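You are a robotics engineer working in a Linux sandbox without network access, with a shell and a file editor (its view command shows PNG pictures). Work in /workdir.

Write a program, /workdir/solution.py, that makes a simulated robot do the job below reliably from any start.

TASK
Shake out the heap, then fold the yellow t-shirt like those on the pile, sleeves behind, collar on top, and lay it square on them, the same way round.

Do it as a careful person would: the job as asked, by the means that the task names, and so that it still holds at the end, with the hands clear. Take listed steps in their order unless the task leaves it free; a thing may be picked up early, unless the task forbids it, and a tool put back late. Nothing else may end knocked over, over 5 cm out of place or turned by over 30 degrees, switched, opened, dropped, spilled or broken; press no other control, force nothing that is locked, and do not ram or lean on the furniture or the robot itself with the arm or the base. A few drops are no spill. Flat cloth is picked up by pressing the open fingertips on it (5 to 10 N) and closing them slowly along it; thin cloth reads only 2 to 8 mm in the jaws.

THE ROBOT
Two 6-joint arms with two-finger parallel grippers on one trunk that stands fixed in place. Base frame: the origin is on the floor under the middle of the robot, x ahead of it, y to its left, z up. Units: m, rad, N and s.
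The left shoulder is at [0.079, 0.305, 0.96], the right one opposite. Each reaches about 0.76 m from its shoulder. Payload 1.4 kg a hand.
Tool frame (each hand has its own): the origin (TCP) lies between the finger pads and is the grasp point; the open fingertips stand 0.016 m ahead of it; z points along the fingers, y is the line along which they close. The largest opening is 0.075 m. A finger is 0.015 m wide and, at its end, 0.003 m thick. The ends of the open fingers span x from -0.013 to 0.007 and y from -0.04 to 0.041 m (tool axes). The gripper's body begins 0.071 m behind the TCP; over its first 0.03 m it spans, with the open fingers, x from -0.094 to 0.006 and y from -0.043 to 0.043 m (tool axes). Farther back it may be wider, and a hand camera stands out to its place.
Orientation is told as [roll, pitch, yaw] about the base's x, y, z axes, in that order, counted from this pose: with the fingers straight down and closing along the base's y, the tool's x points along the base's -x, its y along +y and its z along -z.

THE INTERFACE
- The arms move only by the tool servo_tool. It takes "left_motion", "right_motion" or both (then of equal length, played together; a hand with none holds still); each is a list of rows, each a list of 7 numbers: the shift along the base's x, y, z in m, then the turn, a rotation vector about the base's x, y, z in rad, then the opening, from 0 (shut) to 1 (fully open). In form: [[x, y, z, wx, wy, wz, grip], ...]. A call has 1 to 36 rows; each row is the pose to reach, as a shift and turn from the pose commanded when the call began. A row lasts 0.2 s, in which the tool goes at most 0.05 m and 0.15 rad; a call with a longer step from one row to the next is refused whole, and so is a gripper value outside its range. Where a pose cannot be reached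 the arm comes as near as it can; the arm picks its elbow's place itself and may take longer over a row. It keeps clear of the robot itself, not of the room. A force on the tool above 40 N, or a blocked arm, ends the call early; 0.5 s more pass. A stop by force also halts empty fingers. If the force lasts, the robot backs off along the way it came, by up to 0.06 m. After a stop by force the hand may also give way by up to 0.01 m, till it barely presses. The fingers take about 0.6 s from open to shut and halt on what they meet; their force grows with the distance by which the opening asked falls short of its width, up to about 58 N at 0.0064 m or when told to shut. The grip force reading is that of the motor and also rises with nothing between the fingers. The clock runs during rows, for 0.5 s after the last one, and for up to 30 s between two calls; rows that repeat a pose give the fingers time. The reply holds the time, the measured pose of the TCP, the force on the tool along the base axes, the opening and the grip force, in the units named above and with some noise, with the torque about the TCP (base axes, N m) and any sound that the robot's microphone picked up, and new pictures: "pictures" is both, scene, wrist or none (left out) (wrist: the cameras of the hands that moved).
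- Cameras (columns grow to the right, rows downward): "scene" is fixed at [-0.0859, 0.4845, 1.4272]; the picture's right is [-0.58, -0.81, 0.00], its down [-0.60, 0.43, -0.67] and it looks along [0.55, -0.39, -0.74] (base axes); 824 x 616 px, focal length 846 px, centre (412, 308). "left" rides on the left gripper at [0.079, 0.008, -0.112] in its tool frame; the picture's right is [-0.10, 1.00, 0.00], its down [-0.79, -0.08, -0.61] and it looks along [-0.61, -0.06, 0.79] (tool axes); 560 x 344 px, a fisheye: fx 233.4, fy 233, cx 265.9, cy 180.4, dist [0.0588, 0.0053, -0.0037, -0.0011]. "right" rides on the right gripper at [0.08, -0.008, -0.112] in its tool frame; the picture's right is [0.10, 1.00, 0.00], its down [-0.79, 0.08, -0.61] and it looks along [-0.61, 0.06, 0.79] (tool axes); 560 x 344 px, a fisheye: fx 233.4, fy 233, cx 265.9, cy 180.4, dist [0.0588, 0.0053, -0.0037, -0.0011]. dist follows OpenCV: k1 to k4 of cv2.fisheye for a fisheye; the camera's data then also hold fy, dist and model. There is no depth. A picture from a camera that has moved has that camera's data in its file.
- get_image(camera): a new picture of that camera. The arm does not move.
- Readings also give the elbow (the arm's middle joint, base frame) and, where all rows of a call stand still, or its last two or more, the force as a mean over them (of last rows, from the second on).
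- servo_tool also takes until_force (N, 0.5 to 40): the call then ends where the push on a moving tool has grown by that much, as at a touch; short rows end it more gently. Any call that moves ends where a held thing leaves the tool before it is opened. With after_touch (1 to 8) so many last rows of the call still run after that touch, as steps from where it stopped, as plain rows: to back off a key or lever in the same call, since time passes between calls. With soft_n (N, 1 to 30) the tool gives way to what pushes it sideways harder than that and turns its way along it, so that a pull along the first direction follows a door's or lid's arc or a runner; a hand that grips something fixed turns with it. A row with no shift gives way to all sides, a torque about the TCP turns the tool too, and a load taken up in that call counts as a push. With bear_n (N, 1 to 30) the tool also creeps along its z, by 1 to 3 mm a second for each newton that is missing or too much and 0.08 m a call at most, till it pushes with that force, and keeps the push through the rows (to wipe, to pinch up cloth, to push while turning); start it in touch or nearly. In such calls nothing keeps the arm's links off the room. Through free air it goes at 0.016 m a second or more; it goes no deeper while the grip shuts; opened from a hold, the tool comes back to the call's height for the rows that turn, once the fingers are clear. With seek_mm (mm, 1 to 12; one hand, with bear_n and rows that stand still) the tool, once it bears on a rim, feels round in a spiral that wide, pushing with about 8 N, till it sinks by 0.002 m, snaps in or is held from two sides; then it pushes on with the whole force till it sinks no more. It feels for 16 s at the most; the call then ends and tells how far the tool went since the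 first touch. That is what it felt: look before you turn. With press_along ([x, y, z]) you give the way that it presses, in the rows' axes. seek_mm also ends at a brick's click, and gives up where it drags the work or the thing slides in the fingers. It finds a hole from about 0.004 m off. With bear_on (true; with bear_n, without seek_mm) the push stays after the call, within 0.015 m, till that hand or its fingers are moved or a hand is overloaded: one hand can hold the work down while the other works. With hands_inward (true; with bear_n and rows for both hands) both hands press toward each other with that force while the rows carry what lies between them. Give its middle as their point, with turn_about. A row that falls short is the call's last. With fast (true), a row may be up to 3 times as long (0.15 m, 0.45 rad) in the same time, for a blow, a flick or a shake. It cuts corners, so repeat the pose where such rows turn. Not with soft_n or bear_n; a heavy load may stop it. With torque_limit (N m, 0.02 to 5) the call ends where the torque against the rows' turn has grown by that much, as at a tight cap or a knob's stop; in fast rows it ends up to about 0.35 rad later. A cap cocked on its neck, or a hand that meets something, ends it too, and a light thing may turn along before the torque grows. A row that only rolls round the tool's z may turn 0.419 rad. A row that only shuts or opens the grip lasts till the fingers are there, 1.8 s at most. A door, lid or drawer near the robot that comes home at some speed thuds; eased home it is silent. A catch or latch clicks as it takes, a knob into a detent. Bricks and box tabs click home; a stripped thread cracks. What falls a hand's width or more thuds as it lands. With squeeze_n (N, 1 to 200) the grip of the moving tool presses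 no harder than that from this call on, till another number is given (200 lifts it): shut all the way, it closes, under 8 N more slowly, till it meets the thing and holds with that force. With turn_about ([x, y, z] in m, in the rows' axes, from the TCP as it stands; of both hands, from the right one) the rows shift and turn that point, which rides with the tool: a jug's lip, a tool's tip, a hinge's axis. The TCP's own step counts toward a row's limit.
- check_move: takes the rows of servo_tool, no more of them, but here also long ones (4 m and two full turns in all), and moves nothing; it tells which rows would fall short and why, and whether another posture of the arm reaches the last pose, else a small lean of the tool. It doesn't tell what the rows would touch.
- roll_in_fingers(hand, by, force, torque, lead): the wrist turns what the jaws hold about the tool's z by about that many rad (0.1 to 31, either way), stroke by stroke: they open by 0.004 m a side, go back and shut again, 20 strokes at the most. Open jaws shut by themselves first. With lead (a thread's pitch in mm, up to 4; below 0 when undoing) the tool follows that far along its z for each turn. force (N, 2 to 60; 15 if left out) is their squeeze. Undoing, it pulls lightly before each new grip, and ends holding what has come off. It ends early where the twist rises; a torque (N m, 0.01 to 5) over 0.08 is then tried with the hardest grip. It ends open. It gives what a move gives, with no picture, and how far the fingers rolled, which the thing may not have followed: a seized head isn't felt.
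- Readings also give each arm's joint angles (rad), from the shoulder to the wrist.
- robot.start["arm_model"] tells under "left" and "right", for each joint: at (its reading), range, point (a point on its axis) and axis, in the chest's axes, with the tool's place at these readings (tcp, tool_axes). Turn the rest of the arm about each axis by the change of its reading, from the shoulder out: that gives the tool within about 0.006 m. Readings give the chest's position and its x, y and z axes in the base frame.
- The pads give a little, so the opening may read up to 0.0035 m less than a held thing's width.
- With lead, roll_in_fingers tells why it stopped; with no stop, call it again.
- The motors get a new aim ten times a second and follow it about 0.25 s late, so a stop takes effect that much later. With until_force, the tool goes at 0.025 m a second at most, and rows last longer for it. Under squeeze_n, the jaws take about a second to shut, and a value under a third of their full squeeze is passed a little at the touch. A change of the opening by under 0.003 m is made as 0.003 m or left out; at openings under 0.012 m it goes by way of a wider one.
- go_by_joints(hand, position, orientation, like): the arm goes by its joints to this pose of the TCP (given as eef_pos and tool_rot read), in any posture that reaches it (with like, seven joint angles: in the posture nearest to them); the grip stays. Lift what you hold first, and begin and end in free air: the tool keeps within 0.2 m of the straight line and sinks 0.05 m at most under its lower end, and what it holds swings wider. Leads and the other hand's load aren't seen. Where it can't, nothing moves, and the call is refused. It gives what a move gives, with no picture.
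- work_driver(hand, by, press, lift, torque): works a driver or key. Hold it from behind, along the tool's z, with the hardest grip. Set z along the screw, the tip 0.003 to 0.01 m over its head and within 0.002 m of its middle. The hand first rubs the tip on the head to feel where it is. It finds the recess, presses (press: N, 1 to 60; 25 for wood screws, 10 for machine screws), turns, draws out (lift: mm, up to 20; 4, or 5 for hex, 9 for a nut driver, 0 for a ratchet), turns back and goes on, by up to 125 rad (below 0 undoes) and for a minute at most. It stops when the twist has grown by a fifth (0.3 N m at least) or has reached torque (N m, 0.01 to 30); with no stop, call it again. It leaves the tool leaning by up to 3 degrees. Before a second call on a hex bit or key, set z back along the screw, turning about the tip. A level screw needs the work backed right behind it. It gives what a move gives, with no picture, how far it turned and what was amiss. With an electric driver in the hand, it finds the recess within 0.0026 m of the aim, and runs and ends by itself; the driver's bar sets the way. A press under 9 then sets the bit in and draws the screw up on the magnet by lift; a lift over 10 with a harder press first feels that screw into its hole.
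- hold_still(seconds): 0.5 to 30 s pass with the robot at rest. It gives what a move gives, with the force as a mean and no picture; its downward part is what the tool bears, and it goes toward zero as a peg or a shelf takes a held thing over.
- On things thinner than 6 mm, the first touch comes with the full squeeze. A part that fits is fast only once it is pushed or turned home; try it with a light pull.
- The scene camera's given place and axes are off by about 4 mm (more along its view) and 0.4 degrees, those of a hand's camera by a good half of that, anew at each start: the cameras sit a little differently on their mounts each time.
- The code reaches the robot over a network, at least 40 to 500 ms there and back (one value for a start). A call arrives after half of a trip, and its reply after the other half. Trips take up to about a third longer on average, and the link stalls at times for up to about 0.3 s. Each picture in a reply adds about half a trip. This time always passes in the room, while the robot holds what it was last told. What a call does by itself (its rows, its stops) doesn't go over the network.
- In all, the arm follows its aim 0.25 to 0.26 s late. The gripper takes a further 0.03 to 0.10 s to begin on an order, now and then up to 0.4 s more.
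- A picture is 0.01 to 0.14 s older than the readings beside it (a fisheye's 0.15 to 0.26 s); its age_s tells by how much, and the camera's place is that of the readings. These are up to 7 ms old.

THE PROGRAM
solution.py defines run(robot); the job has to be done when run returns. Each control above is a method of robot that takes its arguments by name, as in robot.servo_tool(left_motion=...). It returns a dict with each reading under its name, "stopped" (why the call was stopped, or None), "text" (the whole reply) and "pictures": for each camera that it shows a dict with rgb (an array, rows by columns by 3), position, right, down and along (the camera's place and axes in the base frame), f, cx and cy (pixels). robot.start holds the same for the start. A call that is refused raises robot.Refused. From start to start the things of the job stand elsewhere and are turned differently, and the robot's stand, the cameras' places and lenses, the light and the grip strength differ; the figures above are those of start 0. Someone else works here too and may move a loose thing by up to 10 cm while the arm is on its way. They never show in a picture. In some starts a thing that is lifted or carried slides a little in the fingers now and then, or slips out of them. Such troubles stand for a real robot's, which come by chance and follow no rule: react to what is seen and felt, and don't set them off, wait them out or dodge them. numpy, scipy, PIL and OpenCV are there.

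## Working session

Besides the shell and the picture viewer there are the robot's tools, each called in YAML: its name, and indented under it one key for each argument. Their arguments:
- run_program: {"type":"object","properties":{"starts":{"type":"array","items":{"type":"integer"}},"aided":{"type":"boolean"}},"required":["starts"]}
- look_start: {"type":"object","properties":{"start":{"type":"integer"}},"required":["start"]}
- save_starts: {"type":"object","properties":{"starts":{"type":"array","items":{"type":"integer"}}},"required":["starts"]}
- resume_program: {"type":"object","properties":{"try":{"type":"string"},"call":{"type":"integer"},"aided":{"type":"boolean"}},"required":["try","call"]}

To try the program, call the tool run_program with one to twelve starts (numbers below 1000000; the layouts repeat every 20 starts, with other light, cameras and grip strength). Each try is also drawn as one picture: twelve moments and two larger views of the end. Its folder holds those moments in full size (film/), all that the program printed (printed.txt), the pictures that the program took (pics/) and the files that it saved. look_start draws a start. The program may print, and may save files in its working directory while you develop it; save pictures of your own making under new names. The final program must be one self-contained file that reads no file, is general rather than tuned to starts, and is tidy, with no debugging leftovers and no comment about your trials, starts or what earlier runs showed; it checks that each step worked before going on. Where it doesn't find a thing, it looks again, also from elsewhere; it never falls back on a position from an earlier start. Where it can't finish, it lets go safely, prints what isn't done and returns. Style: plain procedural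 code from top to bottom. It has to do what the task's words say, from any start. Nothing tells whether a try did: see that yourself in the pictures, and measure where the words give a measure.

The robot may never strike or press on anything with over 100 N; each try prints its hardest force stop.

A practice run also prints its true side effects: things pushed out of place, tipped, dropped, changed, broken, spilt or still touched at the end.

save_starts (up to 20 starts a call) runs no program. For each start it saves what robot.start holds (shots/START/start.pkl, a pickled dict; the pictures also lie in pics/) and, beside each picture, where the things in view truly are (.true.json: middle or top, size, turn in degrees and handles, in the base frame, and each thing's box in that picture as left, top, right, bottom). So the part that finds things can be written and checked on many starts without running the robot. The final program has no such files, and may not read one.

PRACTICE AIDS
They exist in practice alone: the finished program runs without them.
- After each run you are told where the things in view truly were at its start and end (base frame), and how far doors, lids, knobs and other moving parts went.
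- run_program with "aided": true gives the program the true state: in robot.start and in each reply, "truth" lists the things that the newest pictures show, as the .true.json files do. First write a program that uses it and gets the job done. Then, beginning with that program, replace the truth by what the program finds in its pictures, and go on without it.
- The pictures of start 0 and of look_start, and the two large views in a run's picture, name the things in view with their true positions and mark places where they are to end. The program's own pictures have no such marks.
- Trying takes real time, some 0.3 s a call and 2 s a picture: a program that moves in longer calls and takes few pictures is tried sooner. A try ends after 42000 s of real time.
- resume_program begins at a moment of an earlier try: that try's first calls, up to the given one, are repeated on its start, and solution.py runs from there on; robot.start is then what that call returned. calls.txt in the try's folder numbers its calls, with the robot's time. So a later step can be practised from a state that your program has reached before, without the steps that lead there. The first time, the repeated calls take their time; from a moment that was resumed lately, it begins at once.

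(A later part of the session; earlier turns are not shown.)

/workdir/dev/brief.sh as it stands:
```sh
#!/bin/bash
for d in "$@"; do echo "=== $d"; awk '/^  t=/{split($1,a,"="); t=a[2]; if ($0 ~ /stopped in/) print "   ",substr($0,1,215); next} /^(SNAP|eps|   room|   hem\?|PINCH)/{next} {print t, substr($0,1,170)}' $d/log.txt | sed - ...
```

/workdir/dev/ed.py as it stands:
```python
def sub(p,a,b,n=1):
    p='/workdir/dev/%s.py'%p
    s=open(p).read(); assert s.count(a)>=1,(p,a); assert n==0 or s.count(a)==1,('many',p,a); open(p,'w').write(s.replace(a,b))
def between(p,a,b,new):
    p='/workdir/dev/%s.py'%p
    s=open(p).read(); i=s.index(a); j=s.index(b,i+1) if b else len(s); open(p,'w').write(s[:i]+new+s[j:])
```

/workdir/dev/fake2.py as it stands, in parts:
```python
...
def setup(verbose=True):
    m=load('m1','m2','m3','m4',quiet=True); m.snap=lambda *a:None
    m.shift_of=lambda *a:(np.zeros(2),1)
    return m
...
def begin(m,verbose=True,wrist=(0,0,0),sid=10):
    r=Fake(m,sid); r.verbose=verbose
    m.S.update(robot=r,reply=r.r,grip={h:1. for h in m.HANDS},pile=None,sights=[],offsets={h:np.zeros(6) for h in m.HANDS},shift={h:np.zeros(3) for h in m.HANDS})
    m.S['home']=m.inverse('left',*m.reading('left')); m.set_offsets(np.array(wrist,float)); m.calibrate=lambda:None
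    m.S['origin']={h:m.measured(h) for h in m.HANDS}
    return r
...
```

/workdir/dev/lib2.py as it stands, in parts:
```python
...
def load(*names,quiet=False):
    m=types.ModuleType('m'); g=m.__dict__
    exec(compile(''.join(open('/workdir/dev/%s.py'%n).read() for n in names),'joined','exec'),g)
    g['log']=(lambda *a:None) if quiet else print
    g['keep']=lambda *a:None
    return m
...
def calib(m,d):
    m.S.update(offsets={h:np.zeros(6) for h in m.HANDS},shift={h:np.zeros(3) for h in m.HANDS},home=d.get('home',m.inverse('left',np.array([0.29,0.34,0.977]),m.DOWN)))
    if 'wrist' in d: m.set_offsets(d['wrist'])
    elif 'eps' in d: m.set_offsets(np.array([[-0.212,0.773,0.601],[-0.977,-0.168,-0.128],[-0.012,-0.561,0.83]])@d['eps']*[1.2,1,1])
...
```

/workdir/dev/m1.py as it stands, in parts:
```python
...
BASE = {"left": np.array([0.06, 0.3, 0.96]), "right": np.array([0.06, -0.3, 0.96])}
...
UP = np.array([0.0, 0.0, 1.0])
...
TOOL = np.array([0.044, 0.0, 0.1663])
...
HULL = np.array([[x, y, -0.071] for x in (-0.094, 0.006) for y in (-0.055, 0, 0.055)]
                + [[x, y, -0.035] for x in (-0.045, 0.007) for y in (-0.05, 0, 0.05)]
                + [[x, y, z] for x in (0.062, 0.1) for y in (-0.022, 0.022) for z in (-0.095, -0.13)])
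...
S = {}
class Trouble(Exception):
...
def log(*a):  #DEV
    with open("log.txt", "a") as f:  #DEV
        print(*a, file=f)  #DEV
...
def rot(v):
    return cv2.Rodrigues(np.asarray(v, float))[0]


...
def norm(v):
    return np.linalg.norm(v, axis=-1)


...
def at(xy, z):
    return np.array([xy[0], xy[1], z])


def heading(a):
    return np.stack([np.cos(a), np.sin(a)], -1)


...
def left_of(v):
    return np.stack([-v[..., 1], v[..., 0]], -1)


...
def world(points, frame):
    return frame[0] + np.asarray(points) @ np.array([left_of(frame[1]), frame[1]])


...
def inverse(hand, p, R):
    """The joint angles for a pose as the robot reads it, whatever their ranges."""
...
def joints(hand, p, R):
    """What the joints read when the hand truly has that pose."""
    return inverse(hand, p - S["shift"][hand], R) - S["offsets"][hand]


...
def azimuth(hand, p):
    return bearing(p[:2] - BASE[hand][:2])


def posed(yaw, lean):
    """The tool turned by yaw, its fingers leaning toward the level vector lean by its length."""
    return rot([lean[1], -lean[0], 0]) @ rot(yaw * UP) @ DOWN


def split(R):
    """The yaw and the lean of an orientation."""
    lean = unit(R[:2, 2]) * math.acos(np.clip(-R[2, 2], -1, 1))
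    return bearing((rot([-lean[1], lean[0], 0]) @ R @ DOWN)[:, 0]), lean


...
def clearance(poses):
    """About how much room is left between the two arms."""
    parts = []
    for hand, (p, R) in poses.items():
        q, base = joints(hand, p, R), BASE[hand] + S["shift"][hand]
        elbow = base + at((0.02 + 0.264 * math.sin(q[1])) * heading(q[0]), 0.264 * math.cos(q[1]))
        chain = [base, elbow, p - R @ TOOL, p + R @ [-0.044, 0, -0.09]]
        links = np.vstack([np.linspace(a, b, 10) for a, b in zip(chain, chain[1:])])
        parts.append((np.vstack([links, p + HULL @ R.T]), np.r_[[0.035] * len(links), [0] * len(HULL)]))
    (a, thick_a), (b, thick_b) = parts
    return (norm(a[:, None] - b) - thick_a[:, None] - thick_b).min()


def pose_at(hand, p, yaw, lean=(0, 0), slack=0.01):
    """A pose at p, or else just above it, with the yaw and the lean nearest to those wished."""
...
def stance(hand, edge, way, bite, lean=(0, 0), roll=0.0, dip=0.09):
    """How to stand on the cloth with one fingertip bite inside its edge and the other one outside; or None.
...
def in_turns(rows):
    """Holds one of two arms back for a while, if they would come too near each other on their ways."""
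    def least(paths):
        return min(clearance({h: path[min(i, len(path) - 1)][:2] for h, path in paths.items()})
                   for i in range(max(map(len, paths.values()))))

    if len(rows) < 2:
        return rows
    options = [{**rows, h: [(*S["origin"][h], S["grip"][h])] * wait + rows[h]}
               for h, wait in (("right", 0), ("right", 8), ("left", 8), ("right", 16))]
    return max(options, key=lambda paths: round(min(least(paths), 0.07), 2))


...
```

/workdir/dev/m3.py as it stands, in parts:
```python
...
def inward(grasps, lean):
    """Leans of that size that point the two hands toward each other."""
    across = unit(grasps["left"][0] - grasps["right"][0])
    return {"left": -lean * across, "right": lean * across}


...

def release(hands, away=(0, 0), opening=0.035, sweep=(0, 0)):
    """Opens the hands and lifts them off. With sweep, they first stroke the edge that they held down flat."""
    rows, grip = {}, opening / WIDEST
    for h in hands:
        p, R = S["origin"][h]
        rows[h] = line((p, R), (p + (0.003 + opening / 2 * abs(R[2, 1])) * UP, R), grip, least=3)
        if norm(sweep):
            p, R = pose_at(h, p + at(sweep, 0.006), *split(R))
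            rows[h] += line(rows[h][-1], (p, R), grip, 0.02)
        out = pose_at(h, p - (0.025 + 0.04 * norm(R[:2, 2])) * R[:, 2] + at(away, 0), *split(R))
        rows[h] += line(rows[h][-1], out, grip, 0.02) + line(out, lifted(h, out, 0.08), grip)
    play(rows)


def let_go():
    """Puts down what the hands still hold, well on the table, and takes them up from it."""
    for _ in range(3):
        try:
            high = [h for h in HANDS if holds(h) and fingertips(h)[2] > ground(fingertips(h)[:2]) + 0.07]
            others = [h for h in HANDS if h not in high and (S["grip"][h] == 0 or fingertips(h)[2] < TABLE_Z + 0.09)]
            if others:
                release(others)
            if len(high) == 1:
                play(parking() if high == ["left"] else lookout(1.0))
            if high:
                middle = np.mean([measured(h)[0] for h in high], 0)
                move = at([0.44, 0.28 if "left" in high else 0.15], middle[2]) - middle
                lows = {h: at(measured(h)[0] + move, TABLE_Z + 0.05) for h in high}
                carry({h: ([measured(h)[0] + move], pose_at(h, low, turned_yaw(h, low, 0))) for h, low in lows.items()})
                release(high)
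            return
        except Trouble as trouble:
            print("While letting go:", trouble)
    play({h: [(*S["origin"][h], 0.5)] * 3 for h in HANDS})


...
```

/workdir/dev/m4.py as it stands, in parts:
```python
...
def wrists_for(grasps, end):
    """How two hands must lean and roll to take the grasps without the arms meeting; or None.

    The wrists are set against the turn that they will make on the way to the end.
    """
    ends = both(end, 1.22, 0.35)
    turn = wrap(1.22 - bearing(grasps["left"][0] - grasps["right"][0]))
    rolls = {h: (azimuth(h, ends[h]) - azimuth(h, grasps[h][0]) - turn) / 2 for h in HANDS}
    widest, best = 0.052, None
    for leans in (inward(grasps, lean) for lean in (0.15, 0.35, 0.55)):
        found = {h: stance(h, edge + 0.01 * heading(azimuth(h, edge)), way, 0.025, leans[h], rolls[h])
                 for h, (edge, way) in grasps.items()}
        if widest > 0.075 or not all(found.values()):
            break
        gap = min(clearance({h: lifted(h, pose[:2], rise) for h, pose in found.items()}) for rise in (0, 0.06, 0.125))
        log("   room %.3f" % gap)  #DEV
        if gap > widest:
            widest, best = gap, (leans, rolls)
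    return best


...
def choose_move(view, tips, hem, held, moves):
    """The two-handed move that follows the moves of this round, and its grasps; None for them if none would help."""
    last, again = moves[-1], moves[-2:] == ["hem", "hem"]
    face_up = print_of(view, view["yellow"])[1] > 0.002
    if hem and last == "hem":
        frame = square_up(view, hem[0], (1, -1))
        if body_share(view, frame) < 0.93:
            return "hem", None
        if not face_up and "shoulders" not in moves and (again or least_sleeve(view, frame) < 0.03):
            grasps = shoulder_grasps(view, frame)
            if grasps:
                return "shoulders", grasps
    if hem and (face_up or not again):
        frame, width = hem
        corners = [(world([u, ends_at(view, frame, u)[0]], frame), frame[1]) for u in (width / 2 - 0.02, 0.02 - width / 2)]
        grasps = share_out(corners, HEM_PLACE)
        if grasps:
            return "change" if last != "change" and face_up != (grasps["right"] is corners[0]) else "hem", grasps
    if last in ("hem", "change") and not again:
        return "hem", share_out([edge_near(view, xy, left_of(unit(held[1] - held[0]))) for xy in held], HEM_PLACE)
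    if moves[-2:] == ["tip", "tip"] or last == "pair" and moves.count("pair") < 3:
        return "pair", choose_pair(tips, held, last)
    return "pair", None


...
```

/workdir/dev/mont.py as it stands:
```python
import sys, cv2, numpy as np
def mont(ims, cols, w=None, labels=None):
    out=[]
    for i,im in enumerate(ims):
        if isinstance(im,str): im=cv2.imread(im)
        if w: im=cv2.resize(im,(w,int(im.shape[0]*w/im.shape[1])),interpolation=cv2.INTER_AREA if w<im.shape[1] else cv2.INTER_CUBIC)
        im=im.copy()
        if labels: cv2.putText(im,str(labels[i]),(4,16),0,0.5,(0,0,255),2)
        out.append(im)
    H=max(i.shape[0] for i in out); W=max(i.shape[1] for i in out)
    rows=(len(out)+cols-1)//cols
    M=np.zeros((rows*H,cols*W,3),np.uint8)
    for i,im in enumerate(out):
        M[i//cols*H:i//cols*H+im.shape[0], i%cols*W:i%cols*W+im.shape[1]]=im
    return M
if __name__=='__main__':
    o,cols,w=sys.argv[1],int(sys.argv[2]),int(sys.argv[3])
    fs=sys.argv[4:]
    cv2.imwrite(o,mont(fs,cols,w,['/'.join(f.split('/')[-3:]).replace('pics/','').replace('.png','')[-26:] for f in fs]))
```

```bash
cd /workdir; grep -c "meet the other arm\|on the other arm" runs/*/log.txt | grep -v ":0"; grep -h "blocked\|would meet\|stopped in" runs/04[0-8]_*/log.txt | sed 's/.*open [0-9.]* *//' | sed 's/[0-9.]\+/N/g' | cut -c1-110 | sort | uniq -c; grep -B6 -A3 -m1 "blocked" runs/048_start113/log.txt | cut -c1-260
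```

```text
runs/007_start11/log.txt:5
runs/019_start7/log.txt:18
runs/028_start29/log.txt:1
runs/028_start35/log.txt:5
runs/028_start42/log.txt:2
runs/042_start44/log.txt:2
runs/042_start52/log.txt:1
runs/042_start54/log.txt:2
runs/043_start67/log.txt:3
runs/043_start72/log.txt:5
runs/048_start101/log.txt:9
runs/048_start113/log.txt:3
      4 TROUBLE a move was stopped: stopped in row N (left hand): the force on the tool passed its limit at N N (the r
      2 TROUBLE a move was stopped: stopped in row N (right hand): the arm was blocked; the commanded pose is now the 
      2 TROUBLE a move was stopped: stopped in row N (right hand): the held thing left the tool; the commanded pose is
      4 ["row N (row N: the arm would meet the robot's body; short by N m and N rad)"] 
     22 ['row N (row N: the arm would meet the other arm; short by N m and N rad)'] 
      2 stopped in row N (left hand): the arm was blocked (forearm on the other arm); the commanded pose is now the me
      1 stopped in row N (left hand): the arm was blocked; the commanded pose is now the measured one  
      8 stopped in row N (left hand): the force on the tool passed its limit at N N (the readings are from after the s
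      2 stopped in row N (left hand): the held thing left the tool; the commanded pose is now the measured one  
      2 stopped in row N (right hand): the arm was blocked (forearm on something outside); the commanded pose is now t
      3 stopped in row N (right hand): the arm was blocked; the commanded pose is now the measured one  
      1 stopped in row N (right hand): the arm was blocked; the commanded pose is now the measured one ['row N (row N:
      4 stopped in row N (right hand): the held thing left the tool; the commanded pose is now the measured one  
MOVE hem
   room 0.053
   room 0.053
   room 0.053
PINCH left (array([0.265, 0.12 ]), array([0.318, 0.948])) (-0.31726415378609024, array([-0.104,  0.129])) r 0.269 opening 0.040
PINCH right (array([0.554, 0.02 ]), array([0.318, 0.948])) (2.695497657455408, array([ 0.481, -0.126])) r 0.589 opening 0.040
  t=124.6 (10s) left to [0.261 0.122 0.818] y-0.3 [-0.1  0.1] err [ 0.038 -0.014  0.075] [-0.08  -0.103  0.321] F [5.8, -2.7, 0.3] open 0.0394 stopped in row 15 (right hand): the arm was blocked; the commanded pose is now the measured one  
  t=124.6 (10s) right to [0.554 0.02  0.82 ] y2.4 [ 0.5 -0.1] err [-0.012 -0.07   0.053] [ 0.205  0.066 -0.349] F [-3.7, -4.2, -0.8] open 0.0402 stopped in row 15 (right hand): the arm was blocked; the commanded pose is now the measured one ['row 14 (row 14: t
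TROUBLE a move was stopped: stopped in row 15 (right hand): the arm was blocked; the commanded pose is now the measured one
  t=128.4 (9s) left to [0.407 0.204 1.251] y1.7 [ 0.8 -0.2] err [ 0.001 -0.002 -0.   ] [ 0.012 -0.008  0.005] F [-1.0, -0.1, -3.7] open 0.007   
```

```bash
cd /workdir; cat > /tmp/t92.py <<'E'
import sys,re,glob,pickle; sys.path.insert(0,'/workdir/dev')
from lib2 import *
np.set_printoptions(precision=2,suppress=True,linewidth=200)
m=load('m1','m2',quiet=True); calib(m,{})
pat=re.compile(r'  t=([\d.]+) \((\d+)s\) (left|right) to \[([^\]]*)\] y(\S+) \[([^\]]*)\] err \[([^\]]*)\] \[([^\]]*)\] F \[([^\]]*)\] open (\S+)(.*)')
A=lambda s:np.array(s.split(),float)
rec=[]
for r in sorted(glob.glob('runs/04[238]_*')+glob.glob('runs/03[0-9]_*')+glob.glob('runs/028_*')):
    pose={}; L=open(r+'/log.txt').read().split('\n'); move=None; goal={}
    for i,l in enumerate(L):
        if l.startswith('MOVE'): move=l.split()[1]
        k=pat.match(l)
        if not k: continue
        R=m.posed(float(k[5]),A(k[6])); goal[k[3]]=(A(k[4]),R); pose[k[3]]=(A(k[4])+A(k[7]),m.rot(A(k[8]))@R)
        k2=pat.match(L[i+1])
        if k2 and k2[1]==k[1] or len(pose)<2: continue
        txt=k[11]+(L[i-1] if pat.match(L[i-1]) and pat.match(L[i-1])[1]==k[1] else '')
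        rec.append(dict(r=r[5:],t=k[1],move=move,pose=dict(pose),goal=dict(goal),meet='other arm' in txt or ('blocked' in txt and "['row 14" in txt),c=m.clearance(pose)))
pickle.dump([q for q in rec if q['c']<0.15 or q['meet']],open('/tmp/arms.pkl','wb'))
print(len(rec))
for q in rec:
    if q['meet']: print(q['r'],q['t'],q['move'],'c %.3f'%q['c'],*[(q['pose'][h][0],m.inverse(h,*q['pose'][h])) for h in m.HANDS])
print(sorted((round(q['c'],3),q['r'][:3]+q['r'][9:],q['t'],q['move']) for q in rec if not q['meet'])[:25])
E
python3 /tmp/t92.py | sed 's/array//g; s/np.float64//g'
```

```text
8297
028_start29 202.2 pair c 0.079 (([0.615, 0.352, 0.898]), ([-0.006,  1.068,  0.581,  1.128,  0.518, -0.792])) (([0.3  , 0.175, 0.846]), ([ 1.113,  0.958,  0.954,  0.874,  0.064, -0.373]))
028_start35 117.8 hem c 0.030 (([0.37 , 0.085, 0.974]), ([-0.573,  0.223,  1.599,  1.04 ,  0.152, -1.053])) (([0.539, 0.051, 0.822]), ([ 0.682,  1.109,  0.816,  0.724, -0.36 ,  0.783]))
028_start35 119.8 hem c 0.014 (([0.37 , 0.085, 0.974]), ([-0.573,  0.223,  1.599,  1.04 ,  0.152, -1.053])) (([0.512, 0.052, 0.892]), ([ 0.712,  0.934,  0.871,  0.83 , -0.343,  0.721]))
028_start35 126.4 hem c 0.028 (([0.379, 0.088, 0.988]), ([-0.5  ,  0.259,  1.506,  1.113,  0.03 , -1.055])) (([0.541, 0.057, 0.828]), ([ 0.689,  1.168,  0.674,  0.807, -0.346,  0.686]))
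028_start35 135.3 hem c 0.030 (([0.374, 0.086, 0.98 ]), ([-0.559,  0.226,  1.573,  1.057,  0.14 , -1.067])) (([0.542, 0.053, 0.823]), ([ 0.68 ,  1.128,  0.776,  0.74 , -0.351,  0.774]))
028_start35 137.5 hem c 0.017 (([0.374, 0.086, 0.98 ]), ([-0.559,  0.226,  1.573,  1.057,  0.14 , -1.067])) (([0.511, 0.053, 0.91 ]), ([ 0.709,  0.916,  0.837,  0.869, -0.327,  0.722]))
028_start42 134.0 pair c 0.073 (([0.611, 0.32 , 0.971]), ([ 0.114,  0.75 ,  0.922,  0.854, -0.224, -0.139])) (([0.289, 0.245, 0.879]), ([ 1.187,  1.031,  0.742,  0.799, -0.015, -0.125]))
042_start44 98.5 pair c 0.068 (([0.647, 0.375, 0.818]), ([ 0.165,  1.078,  0.898,  0.605, -0.161,  0.103])) (([0.272, 0.264, 0.818]), ([ 1.181,  1.175,  0.697,  0.772,  0.286, -0.748]))
042_start52 407.1 hem c 0.042 (([0.315, 0.144, 0.899]), ([-0.525,  0.236,  1.875,  0.956,  0.038, -0.313])) (([ 0.503, -0.007,  0.858]), ([ 0.704,  1.006,  0.851,  1.136, -0.118, -1.52 ]))
042_start54 316.3 hem c 0.045 (([0.307, 0.103, 0.882]), ([-0.645,  0.353,  1.796,  0.963,  0.05 , -0.403])) (([ 0.508, -0.025,  0.857]), ([ 0.67 ,  0.955,  0.951,  1.091, -0.114, -1.607]))
042_start54 324.5 hem c 0.044 (([0.307, 0.102, 0.883]), ([-0.647,  0.361,  1.782,  0.977,  0.049, -0.408])) (([ 0.508, -0.025,  0.858]), ([ 0.673,  0.961,  0.938,  1.103, -0.124, -1.607]))
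043_start67 456.3 hem c 0.065 (([0.232, 0.163, 0.817]), ([-0.698,  0.365,  2.142,  0.826,  0.089, -0.213])) (([0.451, 0.032, 0.853]), ([ 0.745,  1.135,  0.571,  1.448,  0.134, -1.695]))
043_start67 457.9 hem c 0.075 (([0.23 , 0.166, 0.811]), ([-0.666,  0.403,  2.132,  0.832,  0.045, -0.178])) (([0.454, 0.033, 0.822]), ([ 0.741,  1.124,  0.716,  1.314,  0.137, -1.763]))
043_start67 470.8 hem c 0.064 (([0.231, 0.16 , 0.819]), ([-0.707,  0.385,  2.113,  0.859,  0.088, -0.23 ])) (([0.45 , 0.022, 0.856]), ([ 0.732,  1.061,  0.704,  1.381,  0.136, -1.659]))
043_start72 199.4 pair c 0.077 (([0.668, 0.414, 0.842]), ([ 0.141,  1.059,  0.894,  0.5  ,  0.217, -0.2  ])) (([0.286, 0.246, 0.828]), ([ 1.147,  1.18 ,  0.631,  0.909,  0.314, -0.893]))
043_start72 418.5 hem c 0.058 (([0.307, 0.142, 0.769]), ([-0.633,  0.423,  2.232,  0.318,  0.117, -0.018])) (([0.516, 0.013, 0.8  ]), ([ 0.754,  1.151,  0.846,  1.003, -0.254, -1.713]))
043_start72 420.5 hem c 0.054 (([0.301, 0.144, 0.817]), ([-0.638,  0.277,  2.188,  0.518,  0.117, -0.026])) (([0.506, 0.015, 0.869]), ([ 0.77 ,  1.121,  0.626,  1.277, -0.253, -1.659]))
043_start72 422.4 hem c 0.055 (([0.298, 0.142, 0.835]), ([-0.649,  0.226,  2.168,  0.585,  0.119, -0.04 ])) (([0.506, 0.015, 0.869]), ([ 0.77 ,  1.121,  0.626,  1.277, -0.253, -1.659]))
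043_start72 423.8 hem c 0.055 (([0.298, 0.142, 0.837]), ([-0.65 ,  0.224,  2.161,  0.596,  0.121, -0.04 ])) (([0.506, 0.015, 0.869]), ([ 0.77 ,  1.121,  0.626,  1.277, -0.253, -1.659]))
048_start101 279.1 hem c 0.057 (([0.309, 0.119, 0.765]), ([-0.703,  0.357,  2.396,  0.017,  0.181, -0.159])) (([0.54 , 0.019, 0.796]), ([ 0.781,  1.202,  0.856,  0.865, -0.455, -1.811]))
048_start101 279.9 hem c 0.056 (([0.309, 0.119, 0.765]), ([-0.703,  0.357,  2.396,  0.017,  0.181, -0.159])) (([0.54 , 0.02 , 0.795]), ([ 0.782,  1.206,  0.853,  0.863, -0.455, -1.81 ]))
048_start101 280.7 hem c 0.057 (([0.309, 0.119, 0.765]), ([-0.703,  0.357,  2.396,  0.017,  0.181, -0.159])) (([0.541, 0.019, 0.794]), ([ 0.78 ,  1.205,  0.858,  0.855, -0.454, -1.812]))
048_start101 282.2 hem c 0.055 (([0.305, 0.121, 0.772]), ([-0.693,  0.337,  2.369,  0.099,  0.152, -0.151])) (([0.539, 0.019, 0.804]), ([ 0.789,  1.163,  0.919,  0.816, -0.481, -1.804]))
048_start101 283.5 hem c 0.053 (([0.304, 0.121, 0.776]), ([-0.669,  0.343,  2.323,  0.181,  0.106, -0.153])) (([0.54 , 0.021, 0.806]), ([ 0.79 ,  1.167,  0.903,  0.822, -0.48 , -1.798]))
048_start101 285.1 hem c 0.049 (([0.29 , 0.127, 0.81 ]), ([-0.682,  0.202,  2.327,  0.333,  0.108, -0.162])) (([0.533, 0.022, 0.821]), ([ 0.8  ,  1.14 ,  0.889,  0.876, -0.478, -1.742]))
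048_start101 287.7 hem c 0.052 (([0.299, 0.121, 0.818]), ([-0.676,  0.211,  2.275,  0.369,  0.102, -0.165])) (([0.531, 0.001, 0.83 ]), ([ 0.772,  1.076,  0.965,  0.875, -0.457, -1.664]))
048_start113 124.6 hem c 0.064 (([0.299, 0.108, 0.893]), ([-0.591,  0.324,  1.799,  1.029, -0.006, -0.612])) (([ 0.542, -0.05 ,  0.873]), ([ 0.643,  0.916,  1.03 ,  0.905, -0.289, -1.406]))
048_start113 132.8 hem c 0.043 (([0.328, 0.103, 0.925]), ([-0.541,  0.281,  1.715,  1.054, -0.003, -0.758])) (([ 0.542, -0.056,  0.882]), ([ 0.649,  1.097,  0.65 ,  1.228, -0.351, -1.319]))
[((-0.007), '048106', '280.4', 'half'), ((-0.001), '048106', '282.7', 'half'), ((0.0), '04366', '342.2', 'half'), ((-0.0), '048106', '307.0', 'flip'), ((0.001), '04366', '343.4', 'half'), ((0.001), '048106', '278.7', 'half'), ((0.001), '048119', '553.2', 'half'), ((0.002), '04366', '344.5', 'half'), ((0.002), '048119', '580.3', 'flip'), ((0.006), '04255', '386.7', 'half'), ((0.006), '04257', '215.4', 'half'), ((0.006), '04257', '216.2', 'half'), ((0.006), '04257', '234.7', 'flip'), ((0.007), '02841', '325.8', 'half'), ((0.007), '04257', '214.6', 'half'), ((0.007), '04257', '217.0', 'half'), ((0.007), '048106', '303.1', 'flip'), ((0.008), '02832', '311.3', 'half'), ((0.008), '04249', '554.3', 'half'), ((0.008), '04257', '213.8', 'half'), ((0.008), '04257', '241.0', 'flip'), ((0.008), '04365', '700.3', 'half'), ((0.008), '04366', '346.4', 'half'), ((0.008), '048107', '442.2', 'flip'), ((0.009), '02832', '318.6', 'half')]
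```

```bash
cd /workdir; cat > /tmp/t93.py <<'E'
import sys,re,glob,pickle,itertools; sys.path.insert(0,'/workdir/dev')
from lib2 import *
np.set_printoptions(precision=3,suppress=True,linewidth=200)
m=load('m1','m2',quiet=True); calib(m,{}); UP=m.UP
rec=pickle.load(open('/tmp/arms.pkl','rb'))
def parts(h,p,R):
    q=m.inverse(h,p,R); out=m.at(m.heading(q[0]),0); w=lambda a:np.sin(a)*out+np.cos(a)*UP
    sh=m.BASE[h]+0.02*out; el=sh+0.264*w(q[1]); j4=el+0.2522*w(q[1]+q[2]-0.24); wr=p-R@m.TOOL; a=q[1]+q[2]+q[3]
    knee=el+0.06*w(q[1]+q[2]-np.pi/2); j5=wr-0.04*w(a+np.pi/2); body=p+R@[-0.044,0,-0.09]
    return dict(upper=np.linspace(sh,el,12),fore=np.linspace(knee,j4,12),wrist=np.linspace(j4,wr,4),j5=np.linspace(wr,j5,3),body=np.linspace(wr,body,4),hull=p+m.HULL@R.T)
for q in rec:
    a,b=(parts(h,*q['pose'][h]) for h in m.HANDS)
    q['D']={(i,j):np.linalg.norm(a[i][:,None]-b[j],axis=-1).min() for i in a for j in b}
free=[q for q in rec if not q['meet']]
low={k:np.sort([q['D'][k] for q in free])[2] for k in rec[0]['D']}
names=list(a)
print('   ',names)
for i in names: print(i.ljust(6),np.array([low[i,j] for j in names]))
for q in rec:
    if q['meet']: print(q['r'],q['t'],*['%s-%s %.3f(%+.3f)'%(*k,q['D'][k],q['D'][k]-low[k]) for k in sorted(low,key=lambda k:q['D'][k]+0.05*('hull' in k))[:4]])
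E
python3 /tmp/t93.py
```

```text
    ['upper', 'fore', 'wrist', 'j5', 'body', 'hull']
upper  [0.35  0.16  0.15  0.122 0.145 0.081]
fore   [0.214 0.118 0.138 0.148 0.149 0.064]
wrist  [0.214 0.118 0.136 0.139 0.139 0.101]
j5     [0.221 0.108 0.107 0.11  0.105 0.082]
body   [0.239 0.143 0.134 0.134 0.134 0.078]
hull   [0.233 0.13  0.083 0.064 0.035 0.002]
028_start29 202.2 upper-j5 0.115(-0.006) upper-wrist 0.148(-0.002) upper-body 0.148(+0.003) fore-j5 0.157(+0.010)
028_start35 117.8 hull-wrist 0.057(-0.026) hull-fore 0.060(-0.070) body-fore 0.118(-0.025) body-wrist 0.118(-0.016)
028_start35 119.8 hull-j5 0.036(-0.028) j5-fore 0.090(-0.017) j5-wrist 0.090(-0.016) hull-wrist 0.049(-0.034)
028_start35 126.4 hull-wrist 0.052(-0.031) hull-fore 0.055(-0.075) body-fore 0.116(-0.027) body-wrist 0.116(-0.018)
028_start35 135.3 hull-wrist 0.057(-0.025) hull-fore 0.059(-0.071) body-fore 0.120(-0.023) body-wrist 0.120(-0.014)
028_start35 137.5 hull-j5 0.039(-0.025) j5-fore 0.090(-0.018) j5-wrist 0.090(-0.017) hull-hull 0.041(+0.039)
028_start42 134.0 upper-j5 0.114(-0.007) upper-wrist 0.141(-0.009) upper-body 0.141(-0.005) upper-hull 0.101(+0.020)
042_start44 98.5 upper-j5 0.109(-0.013) upper-body 0.137(-0.008) upper-wrist 0.139(-0.011) upper-hull 0.097(+0.016)
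042_start52 407.1 j5-wrist 0.112(+0.005) j5-fore 0.113(+0.006) j5-j5 0.123(+0.013) j5-body 0.124(+0.018)
042_start54 316.3 j5-wrist 0.094(-0.012) j5-fore 0.100(-0.007) hull-hull 0.051(+0.049) j5-j5 0.102(-0.009)
042_start54 324.5 j5-wrist 0.091(-0.015) j5-fore 0.097(-0.010) j5-j5 0.099(-0.012) j5-body 0.099(-0.007)
043_start67 456.3 j5-hull 0.063(-0.019) j5-body 0.118(+0.012) j5-wrist 0.139(+0.033) j5-j5 0.139(+0.029)
043_start67 457.9 j5-body 0.117(+0.012) j5-wrist 0.129(+0.022) j5-j5 0.129(+0.018) hull-hull 0.080(+0.078)
043_start67 470.8 j5-hull 0.060(-0.022) j5-body 0.117(+0.011) j5-wrist 0.140(+0.034) j5-j5 0.140(+0.030)
043_start72 199.4 upper-j5 0.118(-0.004) upper-body 0.145(-0.000) upper-wrist 0.147(-0.003) upper-hull 0.107(+0.026)
043_start72 418.5 j5-wrist 0.106(-0.001) j5-j5 0.106(-0.005) j5-body 0.106(+0.000) hull-hull 0.058(+0.055)
043_start72 420.5 hull-hull 0.054(+0.051) j5-wrist 0.105(-0.002) j5-j5 0.105(-0.005) j5-body 0.105(-0.000)
043_start72 422.4 hull-hull 0.055(+0.053) j5-wrist 0.106(-0.001) j5-j5 0.106(-0.005) j5-body 0.106(+0.000)
043_start72 423.8 hull-hull 0.055(+0.053) j5-wrist 0.105(-0.001) j5-j5 0.105(-0.005) j5-body 0.105(-0.000)
048_start101 279.1 j5-fore 0.123(+0.016) j5-wrist 0.123(+0.017) j5-j5 0.131(+0.020) j5-body 0.131(+0.025)
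048_start101 279.9 j5-fore 0.122(+0.015) j5-wrist 0.123(+0.016) j5-j5 0.131(+0.020) j5-body 0.131(+0.025)
048_start101 280.7 j5-fore 0.123(+0.015) j5-wrist 0.124(+0.017) j5-j5 0.132(+0.022) j5-body 0.132(+0.027)
048_start101 282.2 j5-wrist 0.114(+0.007) j5-fore 0.115(+0.007) j5-j5 0.123(+0.012) j5-body 0.123(+0.017)
048_start101 283.5 j5-wrist 0.104(-0.002) j5-fore 0.106(-0.001) j5-j5 0.114(+0.004) j5-body 0.114(+0.008)
048_start101 285.1 j5-fore 0.106(-0.001) j5-wrist 0.111(+0.004) j5-j5 0.127(+0.016) j5-body 0.127(+0.021)
048_start101 287.7 j5-fore 0.109(+0.002) j5-wrist 0.110(+0.004) j5-j5 0.124(+0.013) j5-body 0.124(+0.018)
048_start113 124.6 j5-wrist 0.119(+0.012) j5-fore 0.122(+0.014) j5-j5 0.127(+0.016) j5-body 0.127(+0.021)
048_start113 132.8 j5-fore 0.118(+0.010) j5-wrist 0.118(+0.011) hull-wrist 0.078(-0.005) hull-j5 0.078(+0.014)
```

```bash
cd /workdir; python3 - <<'E'
import sys; sys.path.insert(0,'/workdir/dev')
from ed import *
between('m1','        q, base = joints(hand, p, R), BASE','        parts.append(','''        q = joints(hand, p, R) + S["offsets"][hand]
        upper, fore, across = (at(math.sin(a) * heading(q[0]), math.cos(a)) for a in (q[1], q[1] + q[2] - 0.24, q[1:4].sum() + np.pi / 2))
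        shoulder, wrist = BASE[hand] + S["shift"][hand] + at(0.02 * heading(q[0]), 0), p - R @ TOOL
        elbow = shoulder + 0.264 * upper
        chain = [shoulder, elbow, elbow + 0.2522 * fore, wrist - 0.04 * across, wrist, p + R @ [-0.044, 0, -0.09]]
        links = np.vstack([np.linspace(a, b, 10) for a, b in zip(chain, chain[1:])])
''')
E
cat > /tmp/t94.py <<'E'
import sys,re,glob,pickle; sys.path.insert(0,'/workdir/dev')
from lib2 import *
m=load('m1','m2','m3','m4',quiet=True); calib(m,{}); m.S['pile']=None
A=lambda s:np.array(s.replace(',',' ').split(),float)
out=[]
for r in sorted(glob.glob('runs/04[238]_*')):
    L=open(r+'/log.txt').read().split('\n'); move=None
    for i,l in enumerate(L):
        if l.startswith('MOVE'): move=l.split()[1]
        if l.startswith('PINCH left') and L[i+1].startswith('PINCH right') and move in('hem','pair','change','shoulders'):
            g={h:tuple(A(x) for x in re.findall(r'\[([^\]]*)\]',L[i+k])[:2]) for k,h in enumerate(m.HANDS)}
            j=next((j for j in range(i+2,len(L)) if L[j].startswith(('STATE','MOVE'))),len(L)); txt=' '.join(L[i:j])
            gaps=[]; m.log=lambda s:gaps.append(float(s.split()[1]))
            m.wrists_for(g,m.HEM_PLACE if move in('hem','change') else m.TIPS_PLACE)
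            out.append((max(gaps+[-1]),'MEET' if 'other arm' in txt or 'blocked' in txt else '',r[6:8]+r[13:].strip('t'),move,gaps))
print(len(out))
for q in sorted(out)[:32]: print(*q)
print([q for q in sorted(out)[32:] if q[1]])
E
python3 /tmp/t94.py
```

```text
298
0.024 MEET 4367 hem [0.024, 0.024, 0.024]
0.025 MEET 4367 hem [0.025, 0.025, 0.025]
0.034  4382 hem [0.034, 0.034, 0.034]
0.045 MEET 4244 pair [0.045, 0.045, 0.045]
0.047 MEET 4254 hem [0.047, 0.047, 0.047]
0.047 MEET 4254 hem [0.047, 0.047, 0.047]
0.048  4247 pair [0.048, 0.048, 0.048]
0.05 MEET 4252 hem [0.05, 0.05, 0.05]
0.05 MEET 4372 pair [0.05, 0.05, 0.05]
0.051  4368 hem [0.051, 0.051, 0.051]
0.052 MEET 48113 hem [0.052, 0.052, 0.052]
0.053  4245 pair [0.053, 0.053, 0.053]
0.057  4254 hem [0.011, 0.031, 0.057]
0.057  48107 pair [0.057, 0.057, 0.057]
0.057  48114 hem [0.025, 0.049, 0.057]
0.058 MEET 48113 hem [0.058, 0.058, 0.058]
0.061  4379 hem [0.003, 0.039, 0.061]
0.063  48101 pair [0.063, 0.063, 0.063]
0.064  48106 hem [0.064, 0.064, 0.064]
0.064  48113 pair [0.064, 0.064, 0.064]
0.07  4367 change [0.069, 0.07, 0.07]
0.07  48100 pair [0.07, 0.07, 0.065]
0.071  4247 hem [0.055, 0.071, 0.071]
0.071  4255 hem [0.071, 0.066, 0.067]
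0.072  4379 pair [0.072, 0.072, 0.072]
0.072 MEET 4363 hem [0.027, 0.054, 0.072]
0.073  4262 hem [0.066, 0.073, 0.073]
0.075  4254 hem [0.073, 0.075]
0.075  4254 hem [0.075, 0.075, 0.075]
0.076  4250 pair [0.076]
0.076  4361 hem [0.076]
0.076  4367 pair [0.04, 0.04, 0.076]
[(0.08, 'MEET', '48101', 'hem', [0.032, 0.056, 0.08]), (0.098, 'MEET', '4372', 'hem', [0.04, 0.073, 0.098]), (0.378, 'MEET', '4372', 'pair', [0.378])]
```

```bash
cd /workdir; python3 - <<'E'
import sys; sys.path.insert(0,'/workdir/dev')
from ed import *
sub('m1','np.r_[[0.035] * len(links), [0] * len(HULL)]','np.repeat([0.058, 0.03, 0], [40, 10, len(HULL)])')
sub('m1','round(min(least(paths), 0.07), 2)','round(min(least(paths), 0.03), 2)')
sub('m4','widest, best = 0.052, None','widest, best = 0.009, None')
sub('m4','widest > 0.075 or','widest > 0.035 or')
sub('m3','''def release(hands, away=(0, 0), opening=0.035, sweep=(0, 0)):
    """Opens the hands and lifts them off. With sweep, they first stroke the edge that they held down flat."""''','''def release(hands, away=(0, 0), opening=0.035, sweep=(0, 0), apart=0.0):
    """Opens the hands and lifts them off. With sweep, they first stroke the edge that they held down flat."""''')
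sub('m3','''        out = pose_at(h, p - (0.025 + 0.04 * norm(R[:2, 2])) * R[:, 2] + at(away, 0), *split(R))''','''        aside = (apart if h == "left" else -apart) * left_of(heading(azimuth(h, p)))
        out = pose_at(h, p - (0.025 + 0.04 * norm(R[:2, 2])) * R[:, 2] + at(away + aside, 0), *split(R))''')
sub('m3','                release(others)\n','                release(others, apart=0.05 * (len(others) - 1))\n')
E
python3 /tmp/t94.py | head -24; cat > /tmp/t95.py <<'E'
import sys,time; sys.path.insert(0,'/workdir/dev')
from fake2 import *
np.set_printoptions(precision=3,suppress=True,linewidth=220)
m=setup(); r=begin(m,False)
# clearance of the two hands at the near end of the strip, for several spans and leans
for org,a in (((0.276,0.296),-0.39),((0.25,0.27),-0.3),((0.3,0.31),-0.45),((0.33,0.28),-0.39)):
  fr=(np.array(org),m.heading(a))
  for half in (0.08,0.068,0.055,0.045,0.035):
    g={h:(m.world([u,0],fr),fr[1]) for h,u in zip(m.HANDS,(half,-half))}; o=[]
    for lean in (0.3,0.38,0.46,0.55):
        L=m.inward(g,lean); st={h:m.stance(h,*g[h],0.026,L[h]) for h in g}
        o.append('%.3f(%.2f,%.2f)'%(m.clearance({h:s[:2] for h,s in st.items()}),*[np.linalg.norm(m.split(s[1])[1]) for s in st.values()]) if all(st.values()) else None)
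    print(org,half,*o)
E
python3 /tmp/t95.py
```

```text
298
-0.018 MEET 4367 hem [-0.018, -0.018, -0.018]
-0.017 MEET 4367 hem [-0.017, -0.017, -0.017]
-0.01  4382 hem [-0.01, -0.01, -0.01]
0.001 MEET 4254 hem [0.001, 0.001, 0.001]
0.001 MEET 4254 hem [0.001, 0.001, 0.001]
0.004 MEET 4252 hem [0.004, 0.004, 0.004]
0.004 MEET 4372 pair [0.004, 0.004, 0.004]
0.005  4368 hem [0.005, 0.005, 0.005]
0.009 MEET 4244 pair [0.009, 0.009, 0.009]
0.012  4254 hem [-0.035, -0.015, 0.012]
0.018  48106 hem [0.018, 0.018, 0.018]
0.024  48101 pair [0.017, 0.017, 0.024]
0.024 MEET 48113 hem [0.024, 0.024, 0.024]
0.025  4247 pair [0.025, 0.025, 0.025]
0.025  48114 hem [-0.021, 0.004, 0.025]
0.026  4245 pair [0.026, 0.026, 0.026]
0.028  4262 hem [0.02, 0.028, 0.028]
0.028 MEET 48113 hem [0.028, 0.028, 0.028]
0.032  4379 hem [-0.043, -0.007, 0.032]
0.034  4247 hem [0.017, 0.034, 0.034]
0.034  4254 hem [0.034, 0.034, 0.034]
0.034  48107 pair [0.034, 0.034, 0.034]
0.035  4365 change [0.026, 0.035]
(0.276, 0.296) 0.08 0.026(0.29,0.36) 0.035(0.36,0.36) 0.049(0.50,0.36) 0.048(0.57,0.36)
(0.276, 0.296) 0.068 0.017(0.29,0.43) 0.026(0.36,0.43) 0.053(0.50,0.50) 0.057(0.57,0.57)
(0.276, 0.296) 0.055 0.007(0.29,0.50) 0.015(0.36,0.50) 0.033(0.50,0.50) 0.050(0.57,0.57)
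(0.276, 0.296) 0.045 -0.008(0.29,0.50) -0.002(0.36,0.50) 0.016(0.50,0.50) 0.034(0.57,0.57)
(0.276, 0.296) 0.035 -0.012(0.29,0.57) -0.007(0.36,0.57) 0.010(0.50,0.57) 0.019(0.57,0.57)
(0.25, 0.27) 0.08 -0.000(0.29,0.23) 0.008(0.36,0.23) 0.025(0.50,0.23) 0.033(0.57,0.23)
(0.25, 0.27) 0.068 -0.008(0.29,0.29) 0.011(0.36,0.36) 0.041(0.50,0.43) 0.049(0.57,0.43)
(0.25, 0.27) 0.055 -0.018(0.29,0.29) -0.004(0.36,0.36) 0.026(0.50,0.43) 0.044(0.57,0.50)
(0.25, 0.27) 0.045 -0.015(0.29,0.43) -0.012(0.36,0.43) 0.004(0.50,0.43) 0.014(0.57,0.43)
(0.25, 0.27) 0.035 -0.022(0.29,0.43) -0.022(0.36,0.43) -0.002(0.50,0.50) 0.018(0.57,0.57)
(0.3, 0.31) 0.08 0.047(0.29,0.50) 0.056(0.36,0.50) 0.056(0.50,0.50) 0.058(0.57,0.57)
(0.3, 0.31) 0.068 0.029(0.29,0.50) 0.038(0.36,0.50) 0.053(0.50,0.50) 0.055(0.57,0.57)
(0.3, 0.31) 0.055 0.018(0.29,0.57) 0.027(0.36,0.57) 0.041(0.50,0.57) 0.050(0.57,0.57)
(0.3, 0.31) 0.045 0.012(0.29,0.64) 0.020(0.36,0.64) 0.034(0.50,0.64) 0.041(0.57,0.64)
(0.3, 0.31) 0.035 -0.004(0.29,0.64) 0.003(0.36,0.64) 0.022(0.50,0.64) 0.028(0.57,0.64)
(0.33, 0.28) 0.08 0.039(0.29,0.43) 0.048(0.36,0.43) 0.075(0.50,0.50) 0.093(0.57,0.57)
(0.33, 0.28) 0.068 0.017(0.29,0.43) 0.025(0.36,0.43) 0.054(0.50,0.50) 0.071(0.57,0.57)
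(0.33, 0.28) 0.055 0.007(0.29,0.50) 0.014(0.36,0.50) 0.033(0.50,0.50) 0.050(0.57,0.57)
(0.33, 0.28) 0.045 0.001(0.29,0.57) 0.008(0.36,0.57) 0.027(0.50,0.57) 0.034(0.57,0.57)
(0.33, 0.28) 0.035 -0.013(0.29,0.57) -0.008(0.36,0.57) 0.010(0.50,0.57) 0.018(0.57,0.57)
```

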